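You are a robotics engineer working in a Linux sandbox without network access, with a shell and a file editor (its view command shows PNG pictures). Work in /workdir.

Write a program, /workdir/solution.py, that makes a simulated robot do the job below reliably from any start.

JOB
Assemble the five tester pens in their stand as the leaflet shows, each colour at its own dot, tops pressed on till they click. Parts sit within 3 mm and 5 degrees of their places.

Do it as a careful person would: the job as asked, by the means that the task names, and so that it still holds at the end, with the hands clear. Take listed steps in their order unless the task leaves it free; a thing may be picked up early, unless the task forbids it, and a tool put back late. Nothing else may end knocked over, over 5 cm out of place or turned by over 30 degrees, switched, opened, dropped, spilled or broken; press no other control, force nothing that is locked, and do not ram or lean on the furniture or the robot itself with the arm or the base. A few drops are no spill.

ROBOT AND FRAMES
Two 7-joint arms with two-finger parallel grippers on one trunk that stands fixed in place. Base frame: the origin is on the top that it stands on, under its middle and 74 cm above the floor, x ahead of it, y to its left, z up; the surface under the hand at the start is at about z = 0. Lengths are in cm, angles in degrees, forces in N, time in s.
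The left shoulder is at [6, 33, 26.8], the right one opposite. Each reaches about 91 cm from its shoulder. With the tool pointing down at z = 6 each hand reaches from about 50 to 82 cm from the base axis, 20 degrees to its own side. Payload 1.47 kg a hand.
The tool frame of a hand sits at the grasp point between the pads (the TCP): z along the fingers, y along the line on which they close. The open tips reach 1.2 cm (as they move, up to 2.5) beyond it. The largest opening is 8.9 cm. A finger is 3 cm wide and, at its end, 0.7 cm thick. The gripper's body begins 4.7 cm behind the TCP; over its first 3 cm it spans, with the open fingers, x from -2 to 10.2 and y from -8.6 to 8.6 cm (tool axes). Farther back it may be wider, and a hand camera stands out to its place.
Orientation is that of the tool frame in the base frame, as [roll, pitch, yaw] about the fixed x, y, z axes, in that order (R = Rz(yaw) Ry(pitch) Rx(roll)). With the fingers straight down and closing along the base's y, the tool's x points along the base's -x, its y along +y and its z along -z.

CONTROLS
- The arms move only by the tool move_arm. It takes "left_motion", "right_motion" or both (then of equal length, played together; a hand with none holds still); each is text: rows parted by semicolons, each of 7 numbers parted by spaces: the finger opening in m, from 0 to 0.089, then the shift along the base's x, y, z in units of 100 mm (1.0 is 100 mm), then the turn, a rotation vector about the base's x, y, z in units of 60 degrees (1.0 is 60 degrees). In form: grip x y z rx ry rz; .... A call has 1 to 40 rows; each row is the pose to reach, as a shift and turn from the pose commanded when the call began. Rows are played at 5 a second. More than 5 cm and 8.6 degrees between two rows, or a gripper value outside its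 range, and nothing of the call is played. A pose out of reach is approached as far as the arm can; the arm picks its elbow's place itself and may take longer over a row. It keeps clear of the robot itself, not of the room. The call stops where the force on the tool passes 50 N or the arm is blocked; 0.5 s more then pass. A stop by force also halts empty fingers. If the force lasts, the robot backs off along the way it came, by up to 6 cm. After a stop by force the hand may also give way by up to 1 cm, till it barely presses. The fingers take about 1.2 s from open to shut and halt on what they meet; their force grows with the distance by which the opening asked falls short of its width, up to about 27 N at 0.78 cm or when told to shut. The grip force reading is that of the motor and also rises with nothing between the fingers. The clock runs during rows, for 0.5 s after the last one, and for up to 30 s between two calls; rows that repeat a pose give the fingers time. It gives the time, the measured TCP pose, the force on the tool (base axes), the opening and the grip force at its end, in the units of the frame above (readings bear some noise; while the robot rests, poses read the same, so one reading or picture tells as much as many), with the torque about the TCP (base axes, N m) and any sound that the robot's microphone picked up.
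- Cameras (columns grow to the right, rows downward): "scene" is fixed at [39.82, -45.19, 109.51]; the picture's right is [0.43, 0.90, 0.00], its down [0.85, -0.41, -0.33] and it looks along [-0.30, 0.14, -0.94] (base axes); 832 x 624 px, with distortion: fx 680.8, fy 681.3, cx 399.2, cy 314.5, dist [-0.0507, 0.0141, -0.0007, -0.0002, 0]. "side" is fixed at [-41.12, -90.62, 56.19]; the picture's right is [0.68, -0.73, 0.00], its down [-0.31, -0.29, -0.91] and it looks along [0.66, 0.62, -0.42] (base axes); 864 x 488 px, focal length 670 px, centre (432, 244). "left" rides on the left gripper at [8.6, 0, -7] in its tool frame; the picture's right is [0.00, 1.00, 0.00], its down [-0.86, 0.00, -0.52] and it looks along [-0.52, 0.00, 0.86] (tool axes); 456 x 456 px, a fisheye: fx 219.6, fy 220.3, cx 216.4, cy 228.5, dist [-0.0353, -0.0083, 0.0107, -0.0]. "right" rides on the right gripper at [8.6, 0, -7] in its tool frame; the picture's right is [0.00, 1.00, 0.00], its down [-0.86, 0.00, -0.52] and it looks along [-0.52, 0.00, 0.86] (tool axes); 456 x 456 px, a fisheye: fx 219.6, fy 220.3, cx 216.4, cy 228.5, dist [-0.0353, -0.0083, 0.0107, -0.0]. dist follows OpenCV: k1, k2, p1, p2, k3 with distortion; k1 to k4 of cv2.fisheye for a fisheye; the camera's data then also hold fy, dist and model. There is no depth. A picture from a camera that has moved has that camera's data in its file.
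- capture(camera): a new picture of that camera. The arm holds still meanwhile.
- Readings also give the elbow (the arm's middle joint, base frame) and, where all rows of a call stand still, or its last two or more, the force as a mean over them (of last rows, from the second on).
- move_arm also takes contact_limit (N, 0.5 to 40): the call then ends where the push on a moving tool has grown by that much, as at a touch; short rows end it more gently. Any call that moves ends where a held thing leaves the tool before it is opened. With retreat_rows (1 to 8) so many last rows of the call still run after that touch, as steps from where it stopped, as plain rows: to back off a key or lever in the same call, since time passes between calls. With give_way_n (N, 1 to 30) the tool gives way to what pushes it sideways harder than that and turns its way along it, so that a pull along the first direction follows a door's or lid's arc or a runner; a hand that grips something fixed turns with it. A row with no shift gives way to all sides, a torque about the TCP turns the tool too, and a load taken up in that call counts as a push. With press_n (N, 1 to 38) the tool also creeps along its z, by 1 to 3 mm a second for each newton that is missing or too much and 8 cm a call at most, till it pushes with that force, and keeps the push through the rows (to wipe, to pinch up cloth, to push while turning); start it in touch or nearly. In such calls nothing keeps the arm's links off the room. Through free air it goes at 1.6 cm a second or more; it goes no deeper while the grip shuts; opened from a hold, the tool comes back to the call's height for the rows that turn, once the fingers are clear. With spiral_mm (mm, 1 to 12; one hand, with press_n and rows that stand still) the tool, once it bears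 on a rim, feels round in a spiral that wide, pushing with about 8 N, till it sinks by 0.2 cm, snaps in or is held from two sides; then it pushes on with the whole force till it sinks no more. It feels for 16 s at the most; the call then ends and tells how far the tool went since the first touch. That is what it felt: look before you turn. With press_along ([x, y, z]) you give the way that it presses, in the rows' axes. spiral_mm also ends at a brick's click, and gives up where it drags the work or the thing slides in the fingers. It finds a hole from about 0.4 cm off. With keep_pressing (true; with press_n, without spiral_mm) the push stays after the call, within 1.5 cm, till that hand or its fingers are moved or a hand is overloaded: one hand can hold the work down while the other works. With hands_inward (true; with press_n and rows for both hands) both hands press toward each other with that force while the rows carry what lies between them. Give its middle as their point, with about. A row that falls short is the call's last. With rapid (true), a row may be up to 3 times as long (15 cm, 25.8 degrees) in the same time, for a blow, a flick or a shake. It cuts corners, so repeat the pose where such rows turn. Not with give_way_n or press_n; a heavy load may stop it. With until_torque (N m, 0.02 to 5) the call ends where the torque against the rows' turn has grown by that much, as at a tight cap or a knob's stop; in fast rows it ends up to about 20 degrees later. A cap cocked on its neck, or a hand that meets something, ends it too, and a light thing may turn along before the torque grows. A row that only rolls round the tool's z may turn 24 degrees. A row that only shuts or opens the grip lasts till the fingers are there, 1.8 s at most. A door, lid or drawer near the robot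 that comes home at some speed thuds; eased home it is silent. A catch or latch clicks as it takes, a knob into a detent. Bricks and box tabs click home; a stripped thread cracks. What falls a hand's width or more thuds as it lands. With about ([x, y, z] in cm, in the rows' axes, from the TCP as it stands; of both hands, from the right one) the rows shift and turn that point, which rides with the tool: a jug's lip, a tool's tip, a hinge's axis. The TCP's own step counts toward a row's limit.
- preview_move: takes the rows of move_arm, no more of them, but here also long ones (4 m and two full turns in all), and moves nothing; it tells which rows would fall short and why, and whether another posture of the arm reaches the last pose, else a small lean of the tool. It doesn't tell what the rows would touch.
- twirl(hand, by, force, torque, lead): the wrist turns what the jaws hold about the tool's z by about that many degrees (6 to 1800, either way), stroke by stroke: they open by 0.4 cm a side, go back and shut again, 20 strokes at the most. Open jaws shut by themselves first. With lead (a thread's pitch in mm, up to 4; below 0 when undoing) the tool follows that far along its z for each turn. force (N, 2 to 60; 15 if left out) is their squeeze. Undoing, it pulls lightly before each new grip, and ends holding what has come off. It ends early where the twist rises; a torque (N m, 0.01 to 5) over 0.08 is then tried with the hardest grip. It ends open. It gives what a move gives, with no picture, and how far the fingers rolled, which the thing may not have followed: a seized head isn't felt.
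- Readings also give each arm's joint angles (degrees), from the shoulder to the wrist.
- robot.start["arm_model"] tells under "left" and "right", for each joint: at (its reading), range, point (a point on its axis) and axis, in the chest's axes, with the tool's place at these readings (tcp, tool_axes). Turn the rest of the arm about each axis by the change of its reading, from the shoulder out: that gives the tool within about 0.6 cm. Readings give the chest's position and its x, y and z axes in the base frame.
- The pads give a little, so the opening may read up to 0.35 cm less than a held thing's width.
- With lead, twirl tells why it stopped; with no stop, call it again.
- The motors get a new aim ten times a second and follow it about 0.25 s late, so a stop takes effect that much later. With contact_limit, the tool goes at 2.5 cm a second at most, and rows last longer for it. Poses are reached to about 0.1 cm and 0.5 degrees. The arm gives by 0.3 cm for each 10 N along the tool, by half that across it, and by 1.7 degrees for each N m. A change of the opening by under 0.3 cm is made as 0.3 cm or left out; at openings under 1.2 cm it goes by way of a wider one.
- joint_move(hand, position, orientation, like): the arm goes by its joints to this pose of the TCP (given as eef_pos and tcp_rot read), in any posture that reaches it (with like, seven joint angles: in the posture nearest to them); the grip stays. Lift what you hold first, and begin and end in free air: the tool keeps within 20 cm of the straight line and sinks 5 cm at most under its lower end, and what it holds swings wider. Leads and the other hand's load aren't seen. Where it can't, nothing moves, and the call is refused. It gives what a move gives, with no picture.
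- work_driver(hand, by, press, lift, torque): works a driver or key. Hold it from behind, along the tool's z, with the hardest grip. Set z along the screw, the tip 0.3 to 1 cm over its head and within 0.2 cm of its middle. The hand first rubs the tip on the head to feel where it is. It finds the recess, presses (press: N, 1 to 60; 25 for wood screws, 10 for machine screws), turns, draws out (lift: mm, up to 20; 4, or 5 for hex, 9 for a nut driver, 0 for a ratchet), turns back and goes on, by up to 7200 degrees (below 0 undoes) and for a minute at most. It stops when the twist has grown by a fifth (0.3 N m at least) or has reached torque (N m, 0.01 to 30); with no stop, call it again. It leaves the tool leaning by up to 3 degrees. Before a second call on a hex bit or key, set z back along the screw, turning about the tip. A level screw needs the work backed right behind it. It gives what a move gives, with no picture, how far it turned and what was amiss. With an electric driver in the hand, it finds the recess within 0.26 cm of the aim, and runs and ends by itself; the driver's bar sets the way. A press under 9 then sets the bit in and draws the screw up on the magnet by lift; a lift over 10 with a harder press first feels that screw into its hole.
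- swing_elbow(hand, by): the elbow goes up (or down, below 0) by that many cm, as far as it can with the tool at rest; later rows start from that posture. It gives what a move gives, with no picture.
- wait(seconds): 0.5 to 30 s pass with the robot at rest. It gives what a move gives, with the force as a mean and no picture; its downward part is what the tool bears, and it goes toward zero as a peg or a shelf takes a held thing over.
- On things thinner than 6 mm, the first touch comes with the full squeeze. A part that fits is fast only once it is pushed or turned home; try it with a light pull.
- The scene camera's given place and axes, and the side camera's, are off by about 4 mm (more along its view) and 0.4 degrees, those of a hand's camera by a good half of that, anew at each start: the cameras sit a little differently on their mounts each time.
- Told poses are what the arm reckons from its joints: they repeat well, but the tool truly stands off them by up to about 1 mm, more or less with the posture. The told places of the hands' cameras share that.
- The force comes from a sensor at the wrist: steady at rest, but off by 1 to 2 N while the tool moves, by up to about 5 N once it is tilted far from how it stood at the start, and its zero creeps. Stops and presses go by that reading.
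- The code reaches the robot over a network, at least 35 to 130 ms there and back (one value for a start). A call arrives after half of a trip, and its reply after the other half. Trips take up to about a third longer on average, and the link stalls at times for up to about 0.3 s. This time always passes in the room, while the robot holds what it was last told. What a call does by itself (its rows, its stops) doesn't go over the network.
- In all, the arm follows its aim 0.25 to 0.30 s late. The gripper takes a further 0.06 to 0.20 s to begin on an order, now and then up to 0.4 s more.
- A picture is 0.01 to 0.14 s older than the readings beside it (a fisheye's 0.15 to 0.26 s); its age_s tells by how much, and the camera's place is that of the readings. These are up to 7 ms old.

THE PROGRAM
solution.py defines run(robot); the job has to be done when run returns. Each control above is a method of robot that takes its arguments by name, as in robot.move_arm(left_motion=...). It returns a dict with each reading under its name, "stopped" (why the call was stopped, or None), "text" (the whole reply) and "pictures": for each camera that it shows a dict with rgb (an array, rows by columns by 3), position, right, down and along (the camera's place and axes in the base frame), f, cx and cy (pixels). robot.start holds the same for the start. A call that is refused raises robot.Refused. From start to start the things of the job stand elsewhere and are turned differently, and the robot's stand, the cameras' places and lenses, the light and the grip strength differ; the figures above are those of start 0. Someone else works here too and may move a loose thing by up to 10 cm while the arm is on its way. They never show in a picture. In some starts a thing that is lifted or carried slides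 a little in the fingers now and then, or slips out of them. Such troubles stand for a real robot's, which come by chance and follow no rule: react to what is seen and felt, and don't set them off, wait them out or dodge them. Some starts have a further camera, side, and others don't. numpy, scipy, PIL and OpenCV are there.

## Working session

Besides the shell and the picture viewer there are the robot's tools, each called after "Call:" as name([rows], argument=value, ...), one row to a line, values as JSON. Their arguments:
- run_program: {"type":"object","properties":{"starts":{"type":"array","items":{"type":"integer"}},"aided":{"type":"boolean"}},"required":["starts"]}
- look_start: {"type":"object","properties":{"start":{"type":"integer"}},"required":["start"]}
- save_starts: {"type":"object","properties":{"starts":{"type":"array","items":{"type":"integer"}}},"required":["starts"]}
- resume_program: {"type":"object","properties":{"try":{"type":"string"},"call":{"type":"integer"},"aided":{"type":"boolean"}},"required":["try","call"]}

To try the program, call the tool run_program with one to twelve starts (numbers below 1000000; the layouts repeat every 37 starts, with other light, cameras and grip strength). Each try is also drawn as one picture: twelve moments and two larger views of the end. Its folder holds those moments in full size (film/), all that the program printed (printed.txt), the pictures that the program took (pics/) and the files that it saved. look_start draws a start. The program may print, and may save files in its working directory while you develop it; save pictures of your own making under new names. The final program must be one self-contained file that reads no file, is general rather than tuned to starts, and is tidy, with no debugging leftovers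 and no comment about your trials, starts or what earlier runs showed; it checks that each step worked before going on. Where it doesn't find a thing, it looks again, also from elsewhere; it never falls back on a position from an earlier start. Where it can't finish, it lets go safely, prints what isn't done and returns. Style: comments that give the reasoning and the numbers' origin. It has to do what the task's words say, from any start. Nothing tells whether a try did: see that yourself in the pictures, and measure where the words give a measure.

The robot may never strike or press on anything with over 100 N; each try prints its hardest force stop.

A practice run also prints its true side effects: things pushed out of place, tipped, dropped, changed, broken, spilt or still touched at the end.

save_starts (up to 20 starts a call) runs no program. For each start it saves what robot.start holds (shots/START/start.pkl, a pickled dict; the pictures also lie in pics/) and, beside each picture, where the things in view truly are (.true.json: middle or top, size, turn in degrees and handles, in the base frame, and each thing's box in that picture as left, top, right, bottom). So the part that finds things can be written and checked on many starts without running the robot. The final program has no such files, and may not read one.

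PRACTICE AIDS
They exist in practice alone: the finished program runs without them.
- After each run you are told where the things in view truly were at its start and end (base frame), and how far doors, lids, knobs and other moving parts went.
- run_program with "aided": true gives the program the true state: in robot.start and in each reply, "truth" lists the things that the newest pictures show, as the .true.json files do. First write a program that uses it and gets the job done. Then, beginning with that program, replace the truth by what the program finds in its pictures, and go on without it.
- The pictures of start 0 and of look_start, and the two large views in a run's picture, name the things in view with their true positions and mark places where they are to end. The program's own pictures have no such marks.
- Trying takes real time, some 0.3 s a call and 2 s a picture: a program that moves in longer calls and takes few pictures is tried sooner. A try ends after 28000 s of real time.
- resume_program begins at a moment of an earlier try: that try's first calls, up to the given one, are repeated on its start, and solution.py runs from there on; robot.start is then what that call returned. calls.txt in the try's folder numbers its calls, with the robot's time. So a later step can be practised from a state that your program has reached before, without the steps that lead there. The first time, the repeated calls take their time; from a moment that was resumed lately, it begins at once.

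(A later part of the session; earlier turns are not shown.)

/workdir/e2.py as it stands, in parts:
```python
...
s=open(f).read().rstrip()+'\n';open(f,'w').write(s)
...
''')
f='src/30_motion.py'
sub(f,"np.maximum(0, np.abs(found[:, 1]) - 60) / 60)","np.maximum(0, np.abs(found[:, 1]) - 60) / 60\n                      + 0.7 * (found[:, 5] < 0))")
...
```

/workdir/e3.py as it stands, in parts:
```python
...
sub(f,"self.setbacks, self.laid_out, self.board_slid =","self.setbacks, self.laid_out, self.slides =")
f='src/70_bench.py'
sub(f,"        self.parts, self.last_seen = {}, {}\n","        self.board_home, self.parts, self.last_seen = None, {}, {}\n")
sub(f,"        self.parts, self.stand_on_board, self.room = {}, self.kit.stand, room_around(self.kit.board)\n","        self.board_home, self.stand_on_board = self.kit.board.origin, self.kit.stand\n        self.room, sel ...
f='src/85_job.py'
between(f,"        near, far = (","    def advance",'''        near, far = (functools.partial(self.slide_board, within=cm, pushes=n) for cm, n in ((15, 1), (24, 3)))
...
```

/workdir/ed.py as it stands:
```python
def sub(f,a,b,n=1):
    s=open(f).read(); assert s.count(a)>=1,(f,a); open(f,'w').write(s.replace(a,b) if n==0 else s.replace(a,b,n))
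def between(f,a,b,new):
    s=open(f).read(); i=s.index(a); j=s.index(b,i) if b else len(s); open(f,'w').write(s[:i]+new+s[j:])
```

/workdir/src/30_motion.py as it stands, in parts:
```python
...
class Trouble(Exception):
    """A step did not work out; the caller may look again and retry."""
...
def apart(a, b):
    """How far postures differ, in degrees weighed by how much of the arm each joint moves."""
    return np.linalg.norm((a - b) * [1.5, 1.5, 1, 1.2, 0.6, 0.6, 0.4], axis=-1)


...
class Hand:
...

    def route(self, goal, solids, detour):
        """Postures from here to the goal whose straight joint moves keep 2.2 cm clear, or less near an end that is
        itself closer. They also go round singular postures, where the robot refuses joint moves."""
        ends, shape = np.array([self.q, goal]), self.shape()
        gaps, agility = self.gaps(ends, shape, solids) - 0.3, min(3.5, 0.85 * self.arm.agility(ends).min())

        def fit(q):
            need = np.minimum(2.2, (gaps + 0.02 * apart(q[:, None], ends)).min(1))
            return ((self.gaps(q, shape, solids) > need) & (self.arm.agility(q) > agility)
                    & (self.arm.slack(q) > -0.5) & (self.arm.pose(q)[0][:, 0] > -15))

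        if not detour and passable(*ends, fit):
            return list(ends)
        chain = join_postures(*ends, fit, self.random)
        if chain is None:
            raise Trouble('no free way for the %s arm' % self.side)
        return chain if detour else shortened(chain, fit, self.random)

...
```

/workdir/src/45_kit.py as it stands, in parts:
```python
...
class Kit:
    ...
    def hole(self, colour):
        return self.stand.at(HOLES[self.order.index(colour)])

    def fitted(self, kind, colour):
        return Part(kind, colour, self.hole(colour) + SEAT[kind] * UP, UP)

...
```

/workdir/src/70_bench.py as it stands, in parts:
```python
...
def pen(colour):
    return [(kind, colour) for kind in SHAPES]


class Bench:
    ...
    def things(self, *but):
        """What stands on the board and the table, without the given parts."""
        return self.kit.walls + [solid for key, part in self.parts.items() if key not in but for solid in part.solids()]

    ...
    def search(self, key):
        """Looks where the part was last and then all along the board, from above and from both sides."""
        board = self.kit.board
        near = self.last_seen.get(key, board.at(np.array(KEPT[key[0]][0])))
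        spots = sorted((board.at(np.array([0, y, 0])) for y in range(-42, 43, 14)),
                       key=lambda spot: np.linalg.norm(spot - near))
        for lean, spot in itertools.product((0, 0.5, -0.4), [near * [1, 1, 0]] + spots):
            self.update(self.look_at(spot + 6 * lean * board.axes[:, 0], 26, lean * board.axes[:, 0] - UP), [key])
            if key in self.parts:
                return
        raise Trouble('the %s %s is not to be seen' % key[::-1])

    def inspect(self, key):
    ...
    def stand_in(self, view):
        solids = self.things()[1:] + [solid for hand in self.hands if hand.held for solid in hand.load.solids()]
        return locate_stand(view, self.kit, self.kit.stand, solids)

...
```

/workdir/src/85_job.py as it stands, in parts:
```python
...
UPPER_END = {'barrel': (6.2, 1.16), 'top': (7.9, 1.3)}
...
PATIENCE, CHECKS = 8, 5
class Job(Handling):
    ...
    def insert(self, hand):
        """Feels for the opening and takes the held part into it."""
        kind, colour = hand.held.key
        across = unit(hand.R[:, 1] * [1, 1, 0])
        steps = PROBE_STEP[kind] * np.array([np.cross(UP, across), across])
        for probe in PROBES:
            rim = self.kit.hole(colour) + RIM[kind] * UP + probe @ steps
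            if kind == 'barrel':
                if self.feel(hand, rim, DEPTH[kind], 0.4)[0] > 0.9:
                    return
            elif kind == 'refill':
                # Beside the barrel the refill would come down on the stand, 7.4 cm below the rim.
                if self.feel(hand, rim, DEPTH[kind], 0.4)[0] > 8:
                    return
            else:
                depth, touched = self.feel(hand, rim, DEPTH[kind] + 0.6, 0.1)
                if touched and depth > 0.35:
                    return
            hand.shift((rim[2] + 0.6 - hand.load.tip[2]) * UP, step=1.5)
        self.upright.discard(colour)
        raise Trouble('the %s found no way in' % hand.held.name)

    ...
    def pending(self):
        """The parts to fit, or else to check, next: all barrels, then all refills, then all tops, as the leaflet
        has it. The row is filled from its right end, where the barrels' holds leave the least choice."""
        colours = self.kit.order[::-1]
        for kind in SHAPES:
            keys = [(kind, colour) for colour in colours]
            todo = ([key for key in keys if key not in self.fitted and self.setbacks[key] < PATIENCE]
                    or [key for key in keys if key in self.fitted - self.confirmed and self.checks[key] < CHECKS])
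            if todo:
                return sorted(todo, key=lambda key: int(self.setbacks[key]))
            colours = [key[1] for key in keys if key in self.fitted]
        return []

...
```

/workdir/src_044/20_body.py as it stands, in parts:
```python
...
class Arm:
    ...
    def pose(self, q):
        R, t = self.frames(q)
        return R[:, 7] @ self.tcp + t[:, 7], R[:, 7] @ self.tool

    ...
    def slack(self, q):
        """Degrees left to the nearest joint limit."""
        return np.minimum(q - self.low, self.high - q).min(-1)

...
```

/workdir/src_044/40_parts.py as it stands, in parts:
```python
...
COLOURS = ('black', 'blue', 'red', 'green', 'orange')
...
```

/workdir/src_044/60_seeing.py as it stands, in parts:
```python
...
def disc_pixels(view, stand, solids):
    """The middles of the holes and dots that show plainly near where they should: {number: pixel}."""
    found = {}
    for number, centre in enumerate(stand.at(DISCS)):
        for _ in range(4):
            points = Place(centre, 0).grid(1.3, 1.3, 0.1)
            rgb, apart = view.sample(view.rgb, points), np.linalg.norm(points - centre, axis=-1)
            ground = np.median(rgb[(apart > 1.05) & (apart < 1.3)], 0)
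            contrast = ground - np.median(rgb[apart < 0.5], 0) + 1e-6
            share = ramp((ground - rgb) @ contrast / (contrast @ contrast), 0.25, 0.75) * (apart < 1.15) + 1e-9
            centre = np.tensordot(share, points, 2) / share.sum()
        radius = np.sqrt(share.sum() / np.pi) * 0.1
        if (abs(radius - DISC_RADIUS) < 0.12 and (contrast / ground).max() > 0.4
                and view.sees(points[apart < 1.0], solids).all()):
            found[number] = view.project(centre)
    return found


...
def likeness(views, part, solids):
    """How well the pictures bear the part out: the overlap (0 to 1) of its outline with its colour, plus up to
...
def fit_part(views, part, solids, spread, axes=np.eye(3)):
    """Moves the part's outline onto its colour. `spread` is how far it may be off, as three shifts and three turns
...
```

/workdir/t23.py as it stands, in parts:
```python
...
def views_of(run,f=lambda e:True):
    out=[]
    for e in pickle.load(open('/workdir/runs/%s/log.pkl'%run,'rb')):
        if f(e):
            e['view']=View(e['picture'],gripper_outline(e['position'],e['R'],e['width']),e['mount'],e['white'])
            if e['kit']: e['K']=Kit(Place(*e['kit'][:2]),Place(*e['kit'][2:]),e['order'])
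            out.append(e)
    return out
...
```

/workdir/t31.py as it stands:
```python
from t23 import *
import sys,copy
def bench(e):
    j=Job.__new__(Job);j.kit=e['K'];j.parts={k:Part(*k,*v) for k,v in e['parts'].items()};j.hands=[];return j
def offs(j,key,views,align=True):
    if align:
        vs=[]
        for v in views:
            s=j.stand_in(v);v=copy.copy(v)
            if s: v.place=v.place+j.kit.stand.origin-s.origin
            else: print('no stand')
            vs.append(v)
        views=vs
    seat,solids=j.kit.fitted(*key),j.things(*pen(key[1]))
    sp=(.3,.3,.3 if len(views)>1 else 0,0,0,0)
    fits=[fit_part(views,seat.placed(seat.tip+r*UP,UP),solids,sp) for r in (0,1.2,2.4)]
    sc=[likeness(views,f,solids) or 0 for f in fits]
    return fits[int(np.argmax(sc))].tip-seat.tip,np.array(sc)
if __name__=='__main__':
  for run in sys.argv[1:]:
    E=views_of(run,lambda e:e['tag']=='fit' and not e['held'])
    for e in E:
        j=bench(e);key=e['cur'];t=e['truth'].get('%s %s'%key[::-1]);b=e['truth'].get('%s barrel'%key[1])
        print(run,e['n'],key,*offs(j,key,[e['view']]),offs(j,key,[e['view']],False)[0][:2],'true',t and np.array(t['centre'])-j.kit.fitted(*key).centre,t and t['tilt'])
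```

```bash
cd /workdir && grep -E "^ *#(64[5-9]|65[0-9]|66[0-2]) " runs/045_start111/all.txt | cut -c1-170;  grep -E "^ *#(77[5-9]|78[0-9]) " runs/045_start144/all.txt | cut -c1-170;  grep -E "^ *#(86[6-9]|87[0-6]) " runs/045_start144/all.txt | cut -c1-170
```

```text
  #645 join r [17.12, -57.14, 9.48] F [-0.3, -0.2, 0.3] w 2.24 [] <genexpr> travel [-58.6, 0.5, -30.0, 145.4, -149.7, -37.8, 66.4]
  #648 join r [21.02, -32.89, 10.35] F [0.0, -0.3, 0.3] w 2.24 [] <genexpr> travel [-29.5, -12.9, -2.7, 159.6, -159.7, -44.7, 42.0]
  #651 move l [39.18, 24.08, 78.23] F [0.6, -0.7, -1.6] w 4.4 [] set_opening visit [14.8, -45.1, 0.1, 105.0, 0.6, 40.1, -0.6]
  #652 join r [36.63, -56.42, 35.81] F [-0.1, -0.6, -0.2] w 2.24 [] <genexpr> travel [-37.3, -39.7, -13.9, 143.0, -146.5, -19.1, 8.7]
  #653 join r [8.1, -63.73, 73.99] F [-0.2, -0.7, 0.2] w 2.24 [] <genexpr> travel [-146.5, -45.4, 7.1, 131.3, -55.1, -68.7, -45.5]
  #654 join r [14.22, -63.09, 79.42] F [-0.5, -0.7, 0.3] w 2.24 [] <genexpr> travel [-119.6, -45.1, 4.7, 128.1, -46.9, -51.5, -41.7]
  #655 join r [19.76, -61.18, 83.53] F [-0.4, -0.6, 0.1] w 2.24 [] <genexpr> travel [-97.9, -45.3, 4.5, 124.1, -38.2, -36.5, -35.1]
  #656 join r [25.0, -58.43, 85.8] F [-0.4, -0.8, 0.1] w 2.24 [] <genexpr> travel [-77.0, -45.2, 4.0, 120.1, -31.0, -22.1, -26.6]
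  #657 join r [30.81, -54.39, 86.04] F [-0.4, -0.6, 0.2] w 2.24 [] <genexpr> travel [-54.5, -45.2, 2.9, 116.1, -25.6, -6.6, -17.5]
  #658 join r [36.67, -47.61, 84.52] F [-0.6, -0.7, -0.1] w 2.24 [] <genexpr> travel [-31.5, -45.1, 2.3, 112.4, -15.3, 9.1, -12.9]
  #659 join r [40.42, -37.17, 81.78] F [-0.3, -0.7, -0.2] w 2.24 [] <genexpr> travel [-8.0, -45.0, 1.0, 108.7, -8.3, 24.4, -6.1]
  #660 join r [39.18, -24.11, 78.29] F [-0.7, -0.3, 0.1] w 2.24 [] <genexpr> travel [14.2, -45.0, 0.4, 104.9, 0.4, 40.2, -0.1]
  #661 join l [47.46, -2.53, 58.49] F [0.5, 0.0, -0.8] w 4.4 [] <genexpr> travel [26.2, -11.9, 16.2, 91.7, -12.0, 54.5, -2.5]
  #662 join l [38.42, -21.71, 34.38] F [0.6, 0.0, -0.4] w 4.4 [] <genexpr> travel [41.1, 21.4, 29.0, 78.0, -24.7, 69.5, -4.1]
  #775 join r [28.41, 1.4, 15.67] F [1.0, 0.5, -1.3] w 5.05 [] <genexpr> travel [42.7, 2.4, 7.6, 125.6, 14.3, 64.2, -137.5]
  #778 join r [32.95, 9.34, 46.71] F [0.0, -0.7, -1.5] w 5.05 [] <genexpr> travel [49.1, -26.8, -0.9, 129.8, 68.7, 36.9, -104.3]
  #779 join r [35.64, -10.32, 64.19] F [-1.0, -1.1, -2.6] w 5.05 [] <genexpr> travel [21.4, -36.6, -13.4, 138.9, -64.7, -52.6, 116.8]
  #780 join r [36.94, -12.41, 69.87] F [-1.2, -1.1, -2.5] w 5.05 [] <genexpr> travel [30.3, -37.0, -13.0, 141.0, -37.4, -51.1, 90.9]
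  #781 join r [39.9, -16.07, 71.02] F [-1.3, -1.3, -3.2] w 5.05 [] <genexpr> travel [36.4, -36.8, -10.5, 143.2, -9.4, -51.2, 66.4]
  #782 join r [43.47, -19.29, 67.44] F [-1.6, -1.3, -2.8] w 5.05 [] <genexpr> travel [43.9, -36.9, -9.3, 145.1, 17.7, -50.6, 41.4]
  #783 join r [45.85, -20.93, 59.4] F [-1.1, -0.8, -2.8] w 5.05 [] <genexpr> travel [47.2, -36.7, -5.5, 147.8, 43.6, -48.9, 19.5]
  #784 join r [45.25, -20.62, 48.54] F [-2.0, -1.1, -3.1] w 5.05 [] <genexpr> travel [58.8, -36.7, -6.4, 149.4, 72.4, -50.4, -7.7]
  #785 join r [40.66, -18.99, 37.07] F [-1.2, -0.6, -2.1] w 5.05 [] <genexpr> travel [62.0, -36.4, -2.0, 151.4, 100.5, -47.8, -32.2]
  #786 join r [31.75, -16.92, 26.92] F [-0.4, -0.4, -1.6] w 5.05 [] <genexpr> travel [70.8, -36.8, -1.6, 153.6, 127.6, -47.8, -57.0]
  #787 join r [19.78, -15.45, 19.75] F [-0.4, -0.1, -1.4] w 5.05 [] <genexpr> travel [79.3, -36.7, -0.1, 155.9, 154.0, -47.5, -80.1]
  #788 join r [17.33, -19.56, 15.63] F [0.0, -0.2, -1.1] w 5.05 [] <genexpr> travel [76.2, -30.0, 4.0, 159.5, 159.3, -49.1, -86.8]
  #866 move r [14.84, -52.05, 11.1] F [1.0, 0.4, -1.7] w 1.25 [] take f [-49.3, 1.1, 24.6, 151.5, 144.6, -49.6, -31.7]
  #867 join r [14.28, -61.48, 19.66] F [0.4, 0.2, -1.9] w 1.25 [] <genexpr> travel [-63.2, -23.3, 19.3, 151.5, 141.9, -37.9, -16.6]
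  #868 join r [8.28, -66.75, 34.26] F [0.6, 0.6, -2.9] w 1.25 [] <genexpr> travel [-81.1, -47.8, 17.8, 151.1, 139.6, -26.0, -2.6]
#869 REFUSED [-53. -51.  15. 148. 106.  30.   5.] it found no way there; nothing moved
  #870 join r [22.31, -71.3, 43.86] F [-0.1, 0.2, -3.4] w 1.25 [] <genexpr> travel [-74.7, -46.6, 15.5, 147.2, 123.9, 2.2, 3.1]
  #871 join r [36.59, -65.21, 51.26] F [-1.3, -0.7, -3.2] w 1.25 [] <genexpr> travel [-64.5, -44.6, 10.8, 142.5, 109.2, 28.2, 6.5]
  #872 join r [45.02, -52.95, 46.02] F [-1.6, -0.6, -2.3] w 1.25 [] <genexpr> travel [-57.6, -40.4, 8.7, 142.6, 87.7, 54.9, 13.4]
  #873 join r [42.79, -38.94, 37.89] F [-0.9, -0.7, -1.7] w 1.25 [] <genexpr> travel [-52.0, -36.1, 7.0, 142.4, 67.1, 82.8, 19.6]
  #874 join r [25.84, -30.21, 20.88] F [0.4, -0.6, -1.7] w 1.25 [] <genexpr> travel [-49.2, -23.7, 7.6, 154.9, 37.7, 100.4, 28.8]
```

```bash
cd /workdir && cat > t49.py <<'P'
from t31 import *
for run in sorted(glob.glob('runs/%s_start*'%sys.argv[1])):
    run=run[5:];E=views_of(run,lambda e:e['tag']=='look_at' and e['kit'] is not None and len(e['parts'])==15)
    A=open('runs/'+run+'/printed.txt').read()
    # groups of three views with all barrels fitted
    def fit(e,kind): return all(e['parts'][kind,c][1][2]>.9 and abs(e['parts'][kind,c][0][2]-e['K'].fitted(kind,c).tip[2])<.01 for c in COLOURS)
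    G={'neg':[e for e in E if fit(e,'barrel') and not fit(e,'refill')][:3],'pos':[e for e in E if fit(e,'top')][:3]}
    for name,g in G.items():
        j=bench(g[0]);vs=[]
        for e in g:
            v=e['view'];s=j.stand_in(v);k=j.kit.stand
            if s: sw=k.axes@s.axes.T;v.place,v.axes=k.origin+sw@(v.place-s.origin),sw@v.axes;vs.append(v)
        out=[]
        for c in COLOURS:
            for kind in ('refill','barrel'):
                seat,solids=j.kit.fitted(kind,c),j.things(*pen(c))
                f=fit_part(vs,seat,solids,(.3,.3,.3,0,0,0));out.append('%.2f'%(likeness(vs,f,solids) or -1))
        print(run,name,len(vs),'refill',*out[::2],'barrel',*out[1::2])
    if run.endswith(sys.argv[2]): cv2.imwrite('v/a.png',np.vstack([np.hstack([cv2.resize(np.ascontiguousarray(e['picture']['rgb'][20:340,60:400,::-1]),None,fx=1.4,fy=1.4) for e in g]) for g in G.values()]))
P
OMP_NUM_THREADS=1 python3 t49.py 045 115
```

```text
045_start111 neg 3 refill 0.29 0.03 0.12 0.11 0.04 barrel 0.52 0.62 0.69 0.52 0.38
045_start111 pos 3 refill 0.21 0.04 0.08 0.08 0.13 barrel 0.16 0.13 0.14 0.14 0.06
045_start113 neg 3 refill 0.31 0.07 0.13 0.12 0.01 barrel 0.68 0.49 0.48 0.43 0.35
045_start113 pos 3 refill 0.32 0.02 0.09 0.08 0.12 barrel 0.23 0.10 0.15 0.10 0.07
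045_start115 neg 3 refill 0.29 0.11 0.09 0.12 0.02 barrel 0.70 0.58 0.39 0.40 0.16
045_start115 pos 3 refill 0.25 0.03 0.04 0.09 0.09 barrel 0.19 0.10 0.08 0.10 0.06
045_start144 neg 3 refill 0.31 0.06 0.10 0.11 0.02 barrel 0.60 0.67 0.56 0.64 0.40
045_start144 pos 3 refill 0.22 0.02 0.05 0.09 0.12 barrel 0.19 0.13 0.14 0.14 0.08
```

View /workdir/v/a.png

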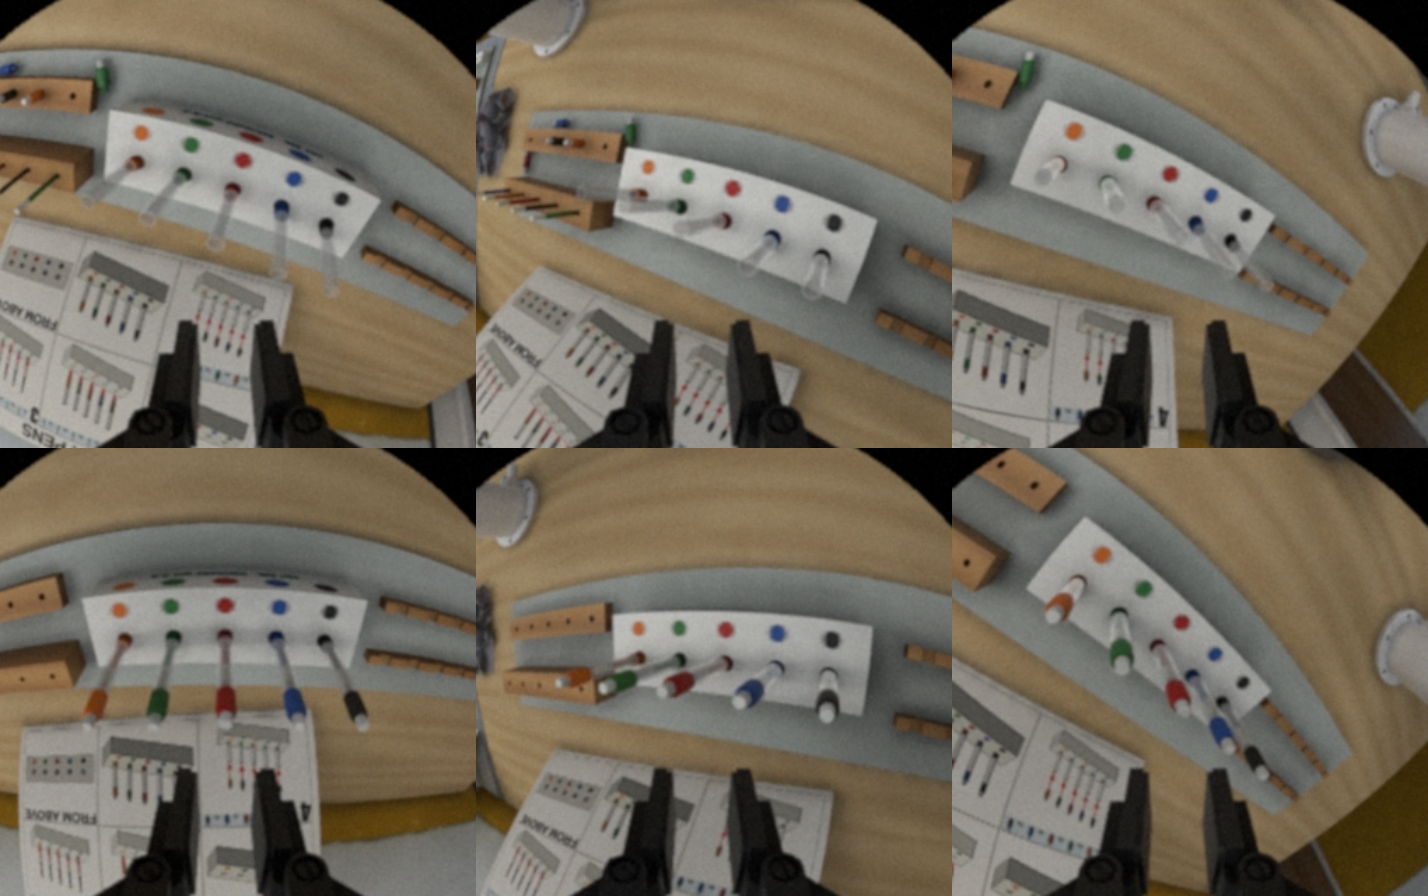

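```bash
cd /workdir && cat > e4.py <<'P'
from ed import *
f='src/30_motion.py'
between(f,'    def route(self','        if not detour and','''    def route(self, goal, solids, detour):
        """Postures from here to the goal whose straight joint moves keep 2.2 cm clear, or less near an end that is
        itself closer. They go round singular postures, where the robot refuses joint moves, and straighten the wrist
        only high above everything, as the robot may then swing into another posture than the one asked."""
        ends, shape = np.array([self.q, goal]), self.shape()
        gaps, agility = self.gaps(ends, shape, solids) - 0.3, min(3.5, 0.85 * self.arm.agility(ends).min())
        bend = min(18, 0.85 * np.abs(ends[:, 5]).min())

        def fit(q):
            need, (x, _, z) = np.minimum(2.2, (gaps + 0.02 * apart(q[:, None], ends)).min(1)), self.arm.pose(q)[0].T
            return ((self.gaps(q, shape, solids) > need) & (self.arm.agility(q) > agility) & (self.arm.slack(q) > -0.5)
                    & (x > -15) & ((z > 32) | (np.abs(q[:, 5]) > bend)))

''')
sub('src/60_seeing.py',"(contrast / ground).max() > 0.4","(contrast > 0.4 * ground).any()")
f='src/70_bench.py'
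sub(f,'''        """Looks where the part was last and then all along the board, from above and from both sides."""''','''        """Looks where the part was last and then all along the board, from above and from both sides. One that was
        lost right over its own opening and lies nowhere has dropped into that."""''')
sub(f,'''                return
        raise Trouble('the %s %s is not to be seen' % key[::-1])''','''                return
        if np.hypot(*(near - self.kit.hole(key[1]))[:2]) < 1:
            self.parts[key] = self.kit.fitted(*key)
            self.fitted.add(key)
        raise Trouble('the %s %s is not to be seen' % key[::-1])''')
f='src/85_job.py'
sub(f,'''            todo = ([key for key in keys if key not in self.fitted and self.setbacks[key] < PATIENCE]
                    or [key for key in keys if key in self.fitted - self.confirmed and self.checks[key] < CHECKS])
''','''            unchecked = self.fitted - self.confirmed if kind in UPPER_END else ()
            todo = ([key for key in keys if key not in self.fitted and self.setbacks[key] < PATIENCE]
                    or [key for key in keys if key in unchecked and self.checks[key] < CHECKS])
''')
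sub(f,'''        if kind == 'refill':
            self.confirmed.add(key)
''','''        if kind == 'refill':
            # It hardly shows through the barrel; the depth that it was felt to reach has to do.
            self.confirmed.add(key)
''')
P
python3 e4.py; ./build.sh; awk 'length>120{print FILENAME": "FNR": "length}' src/*.py; ./build.sh dbg.py
```

```text
src/80_handling.py: 185: 125
src/85_job.py: 20: 121
```

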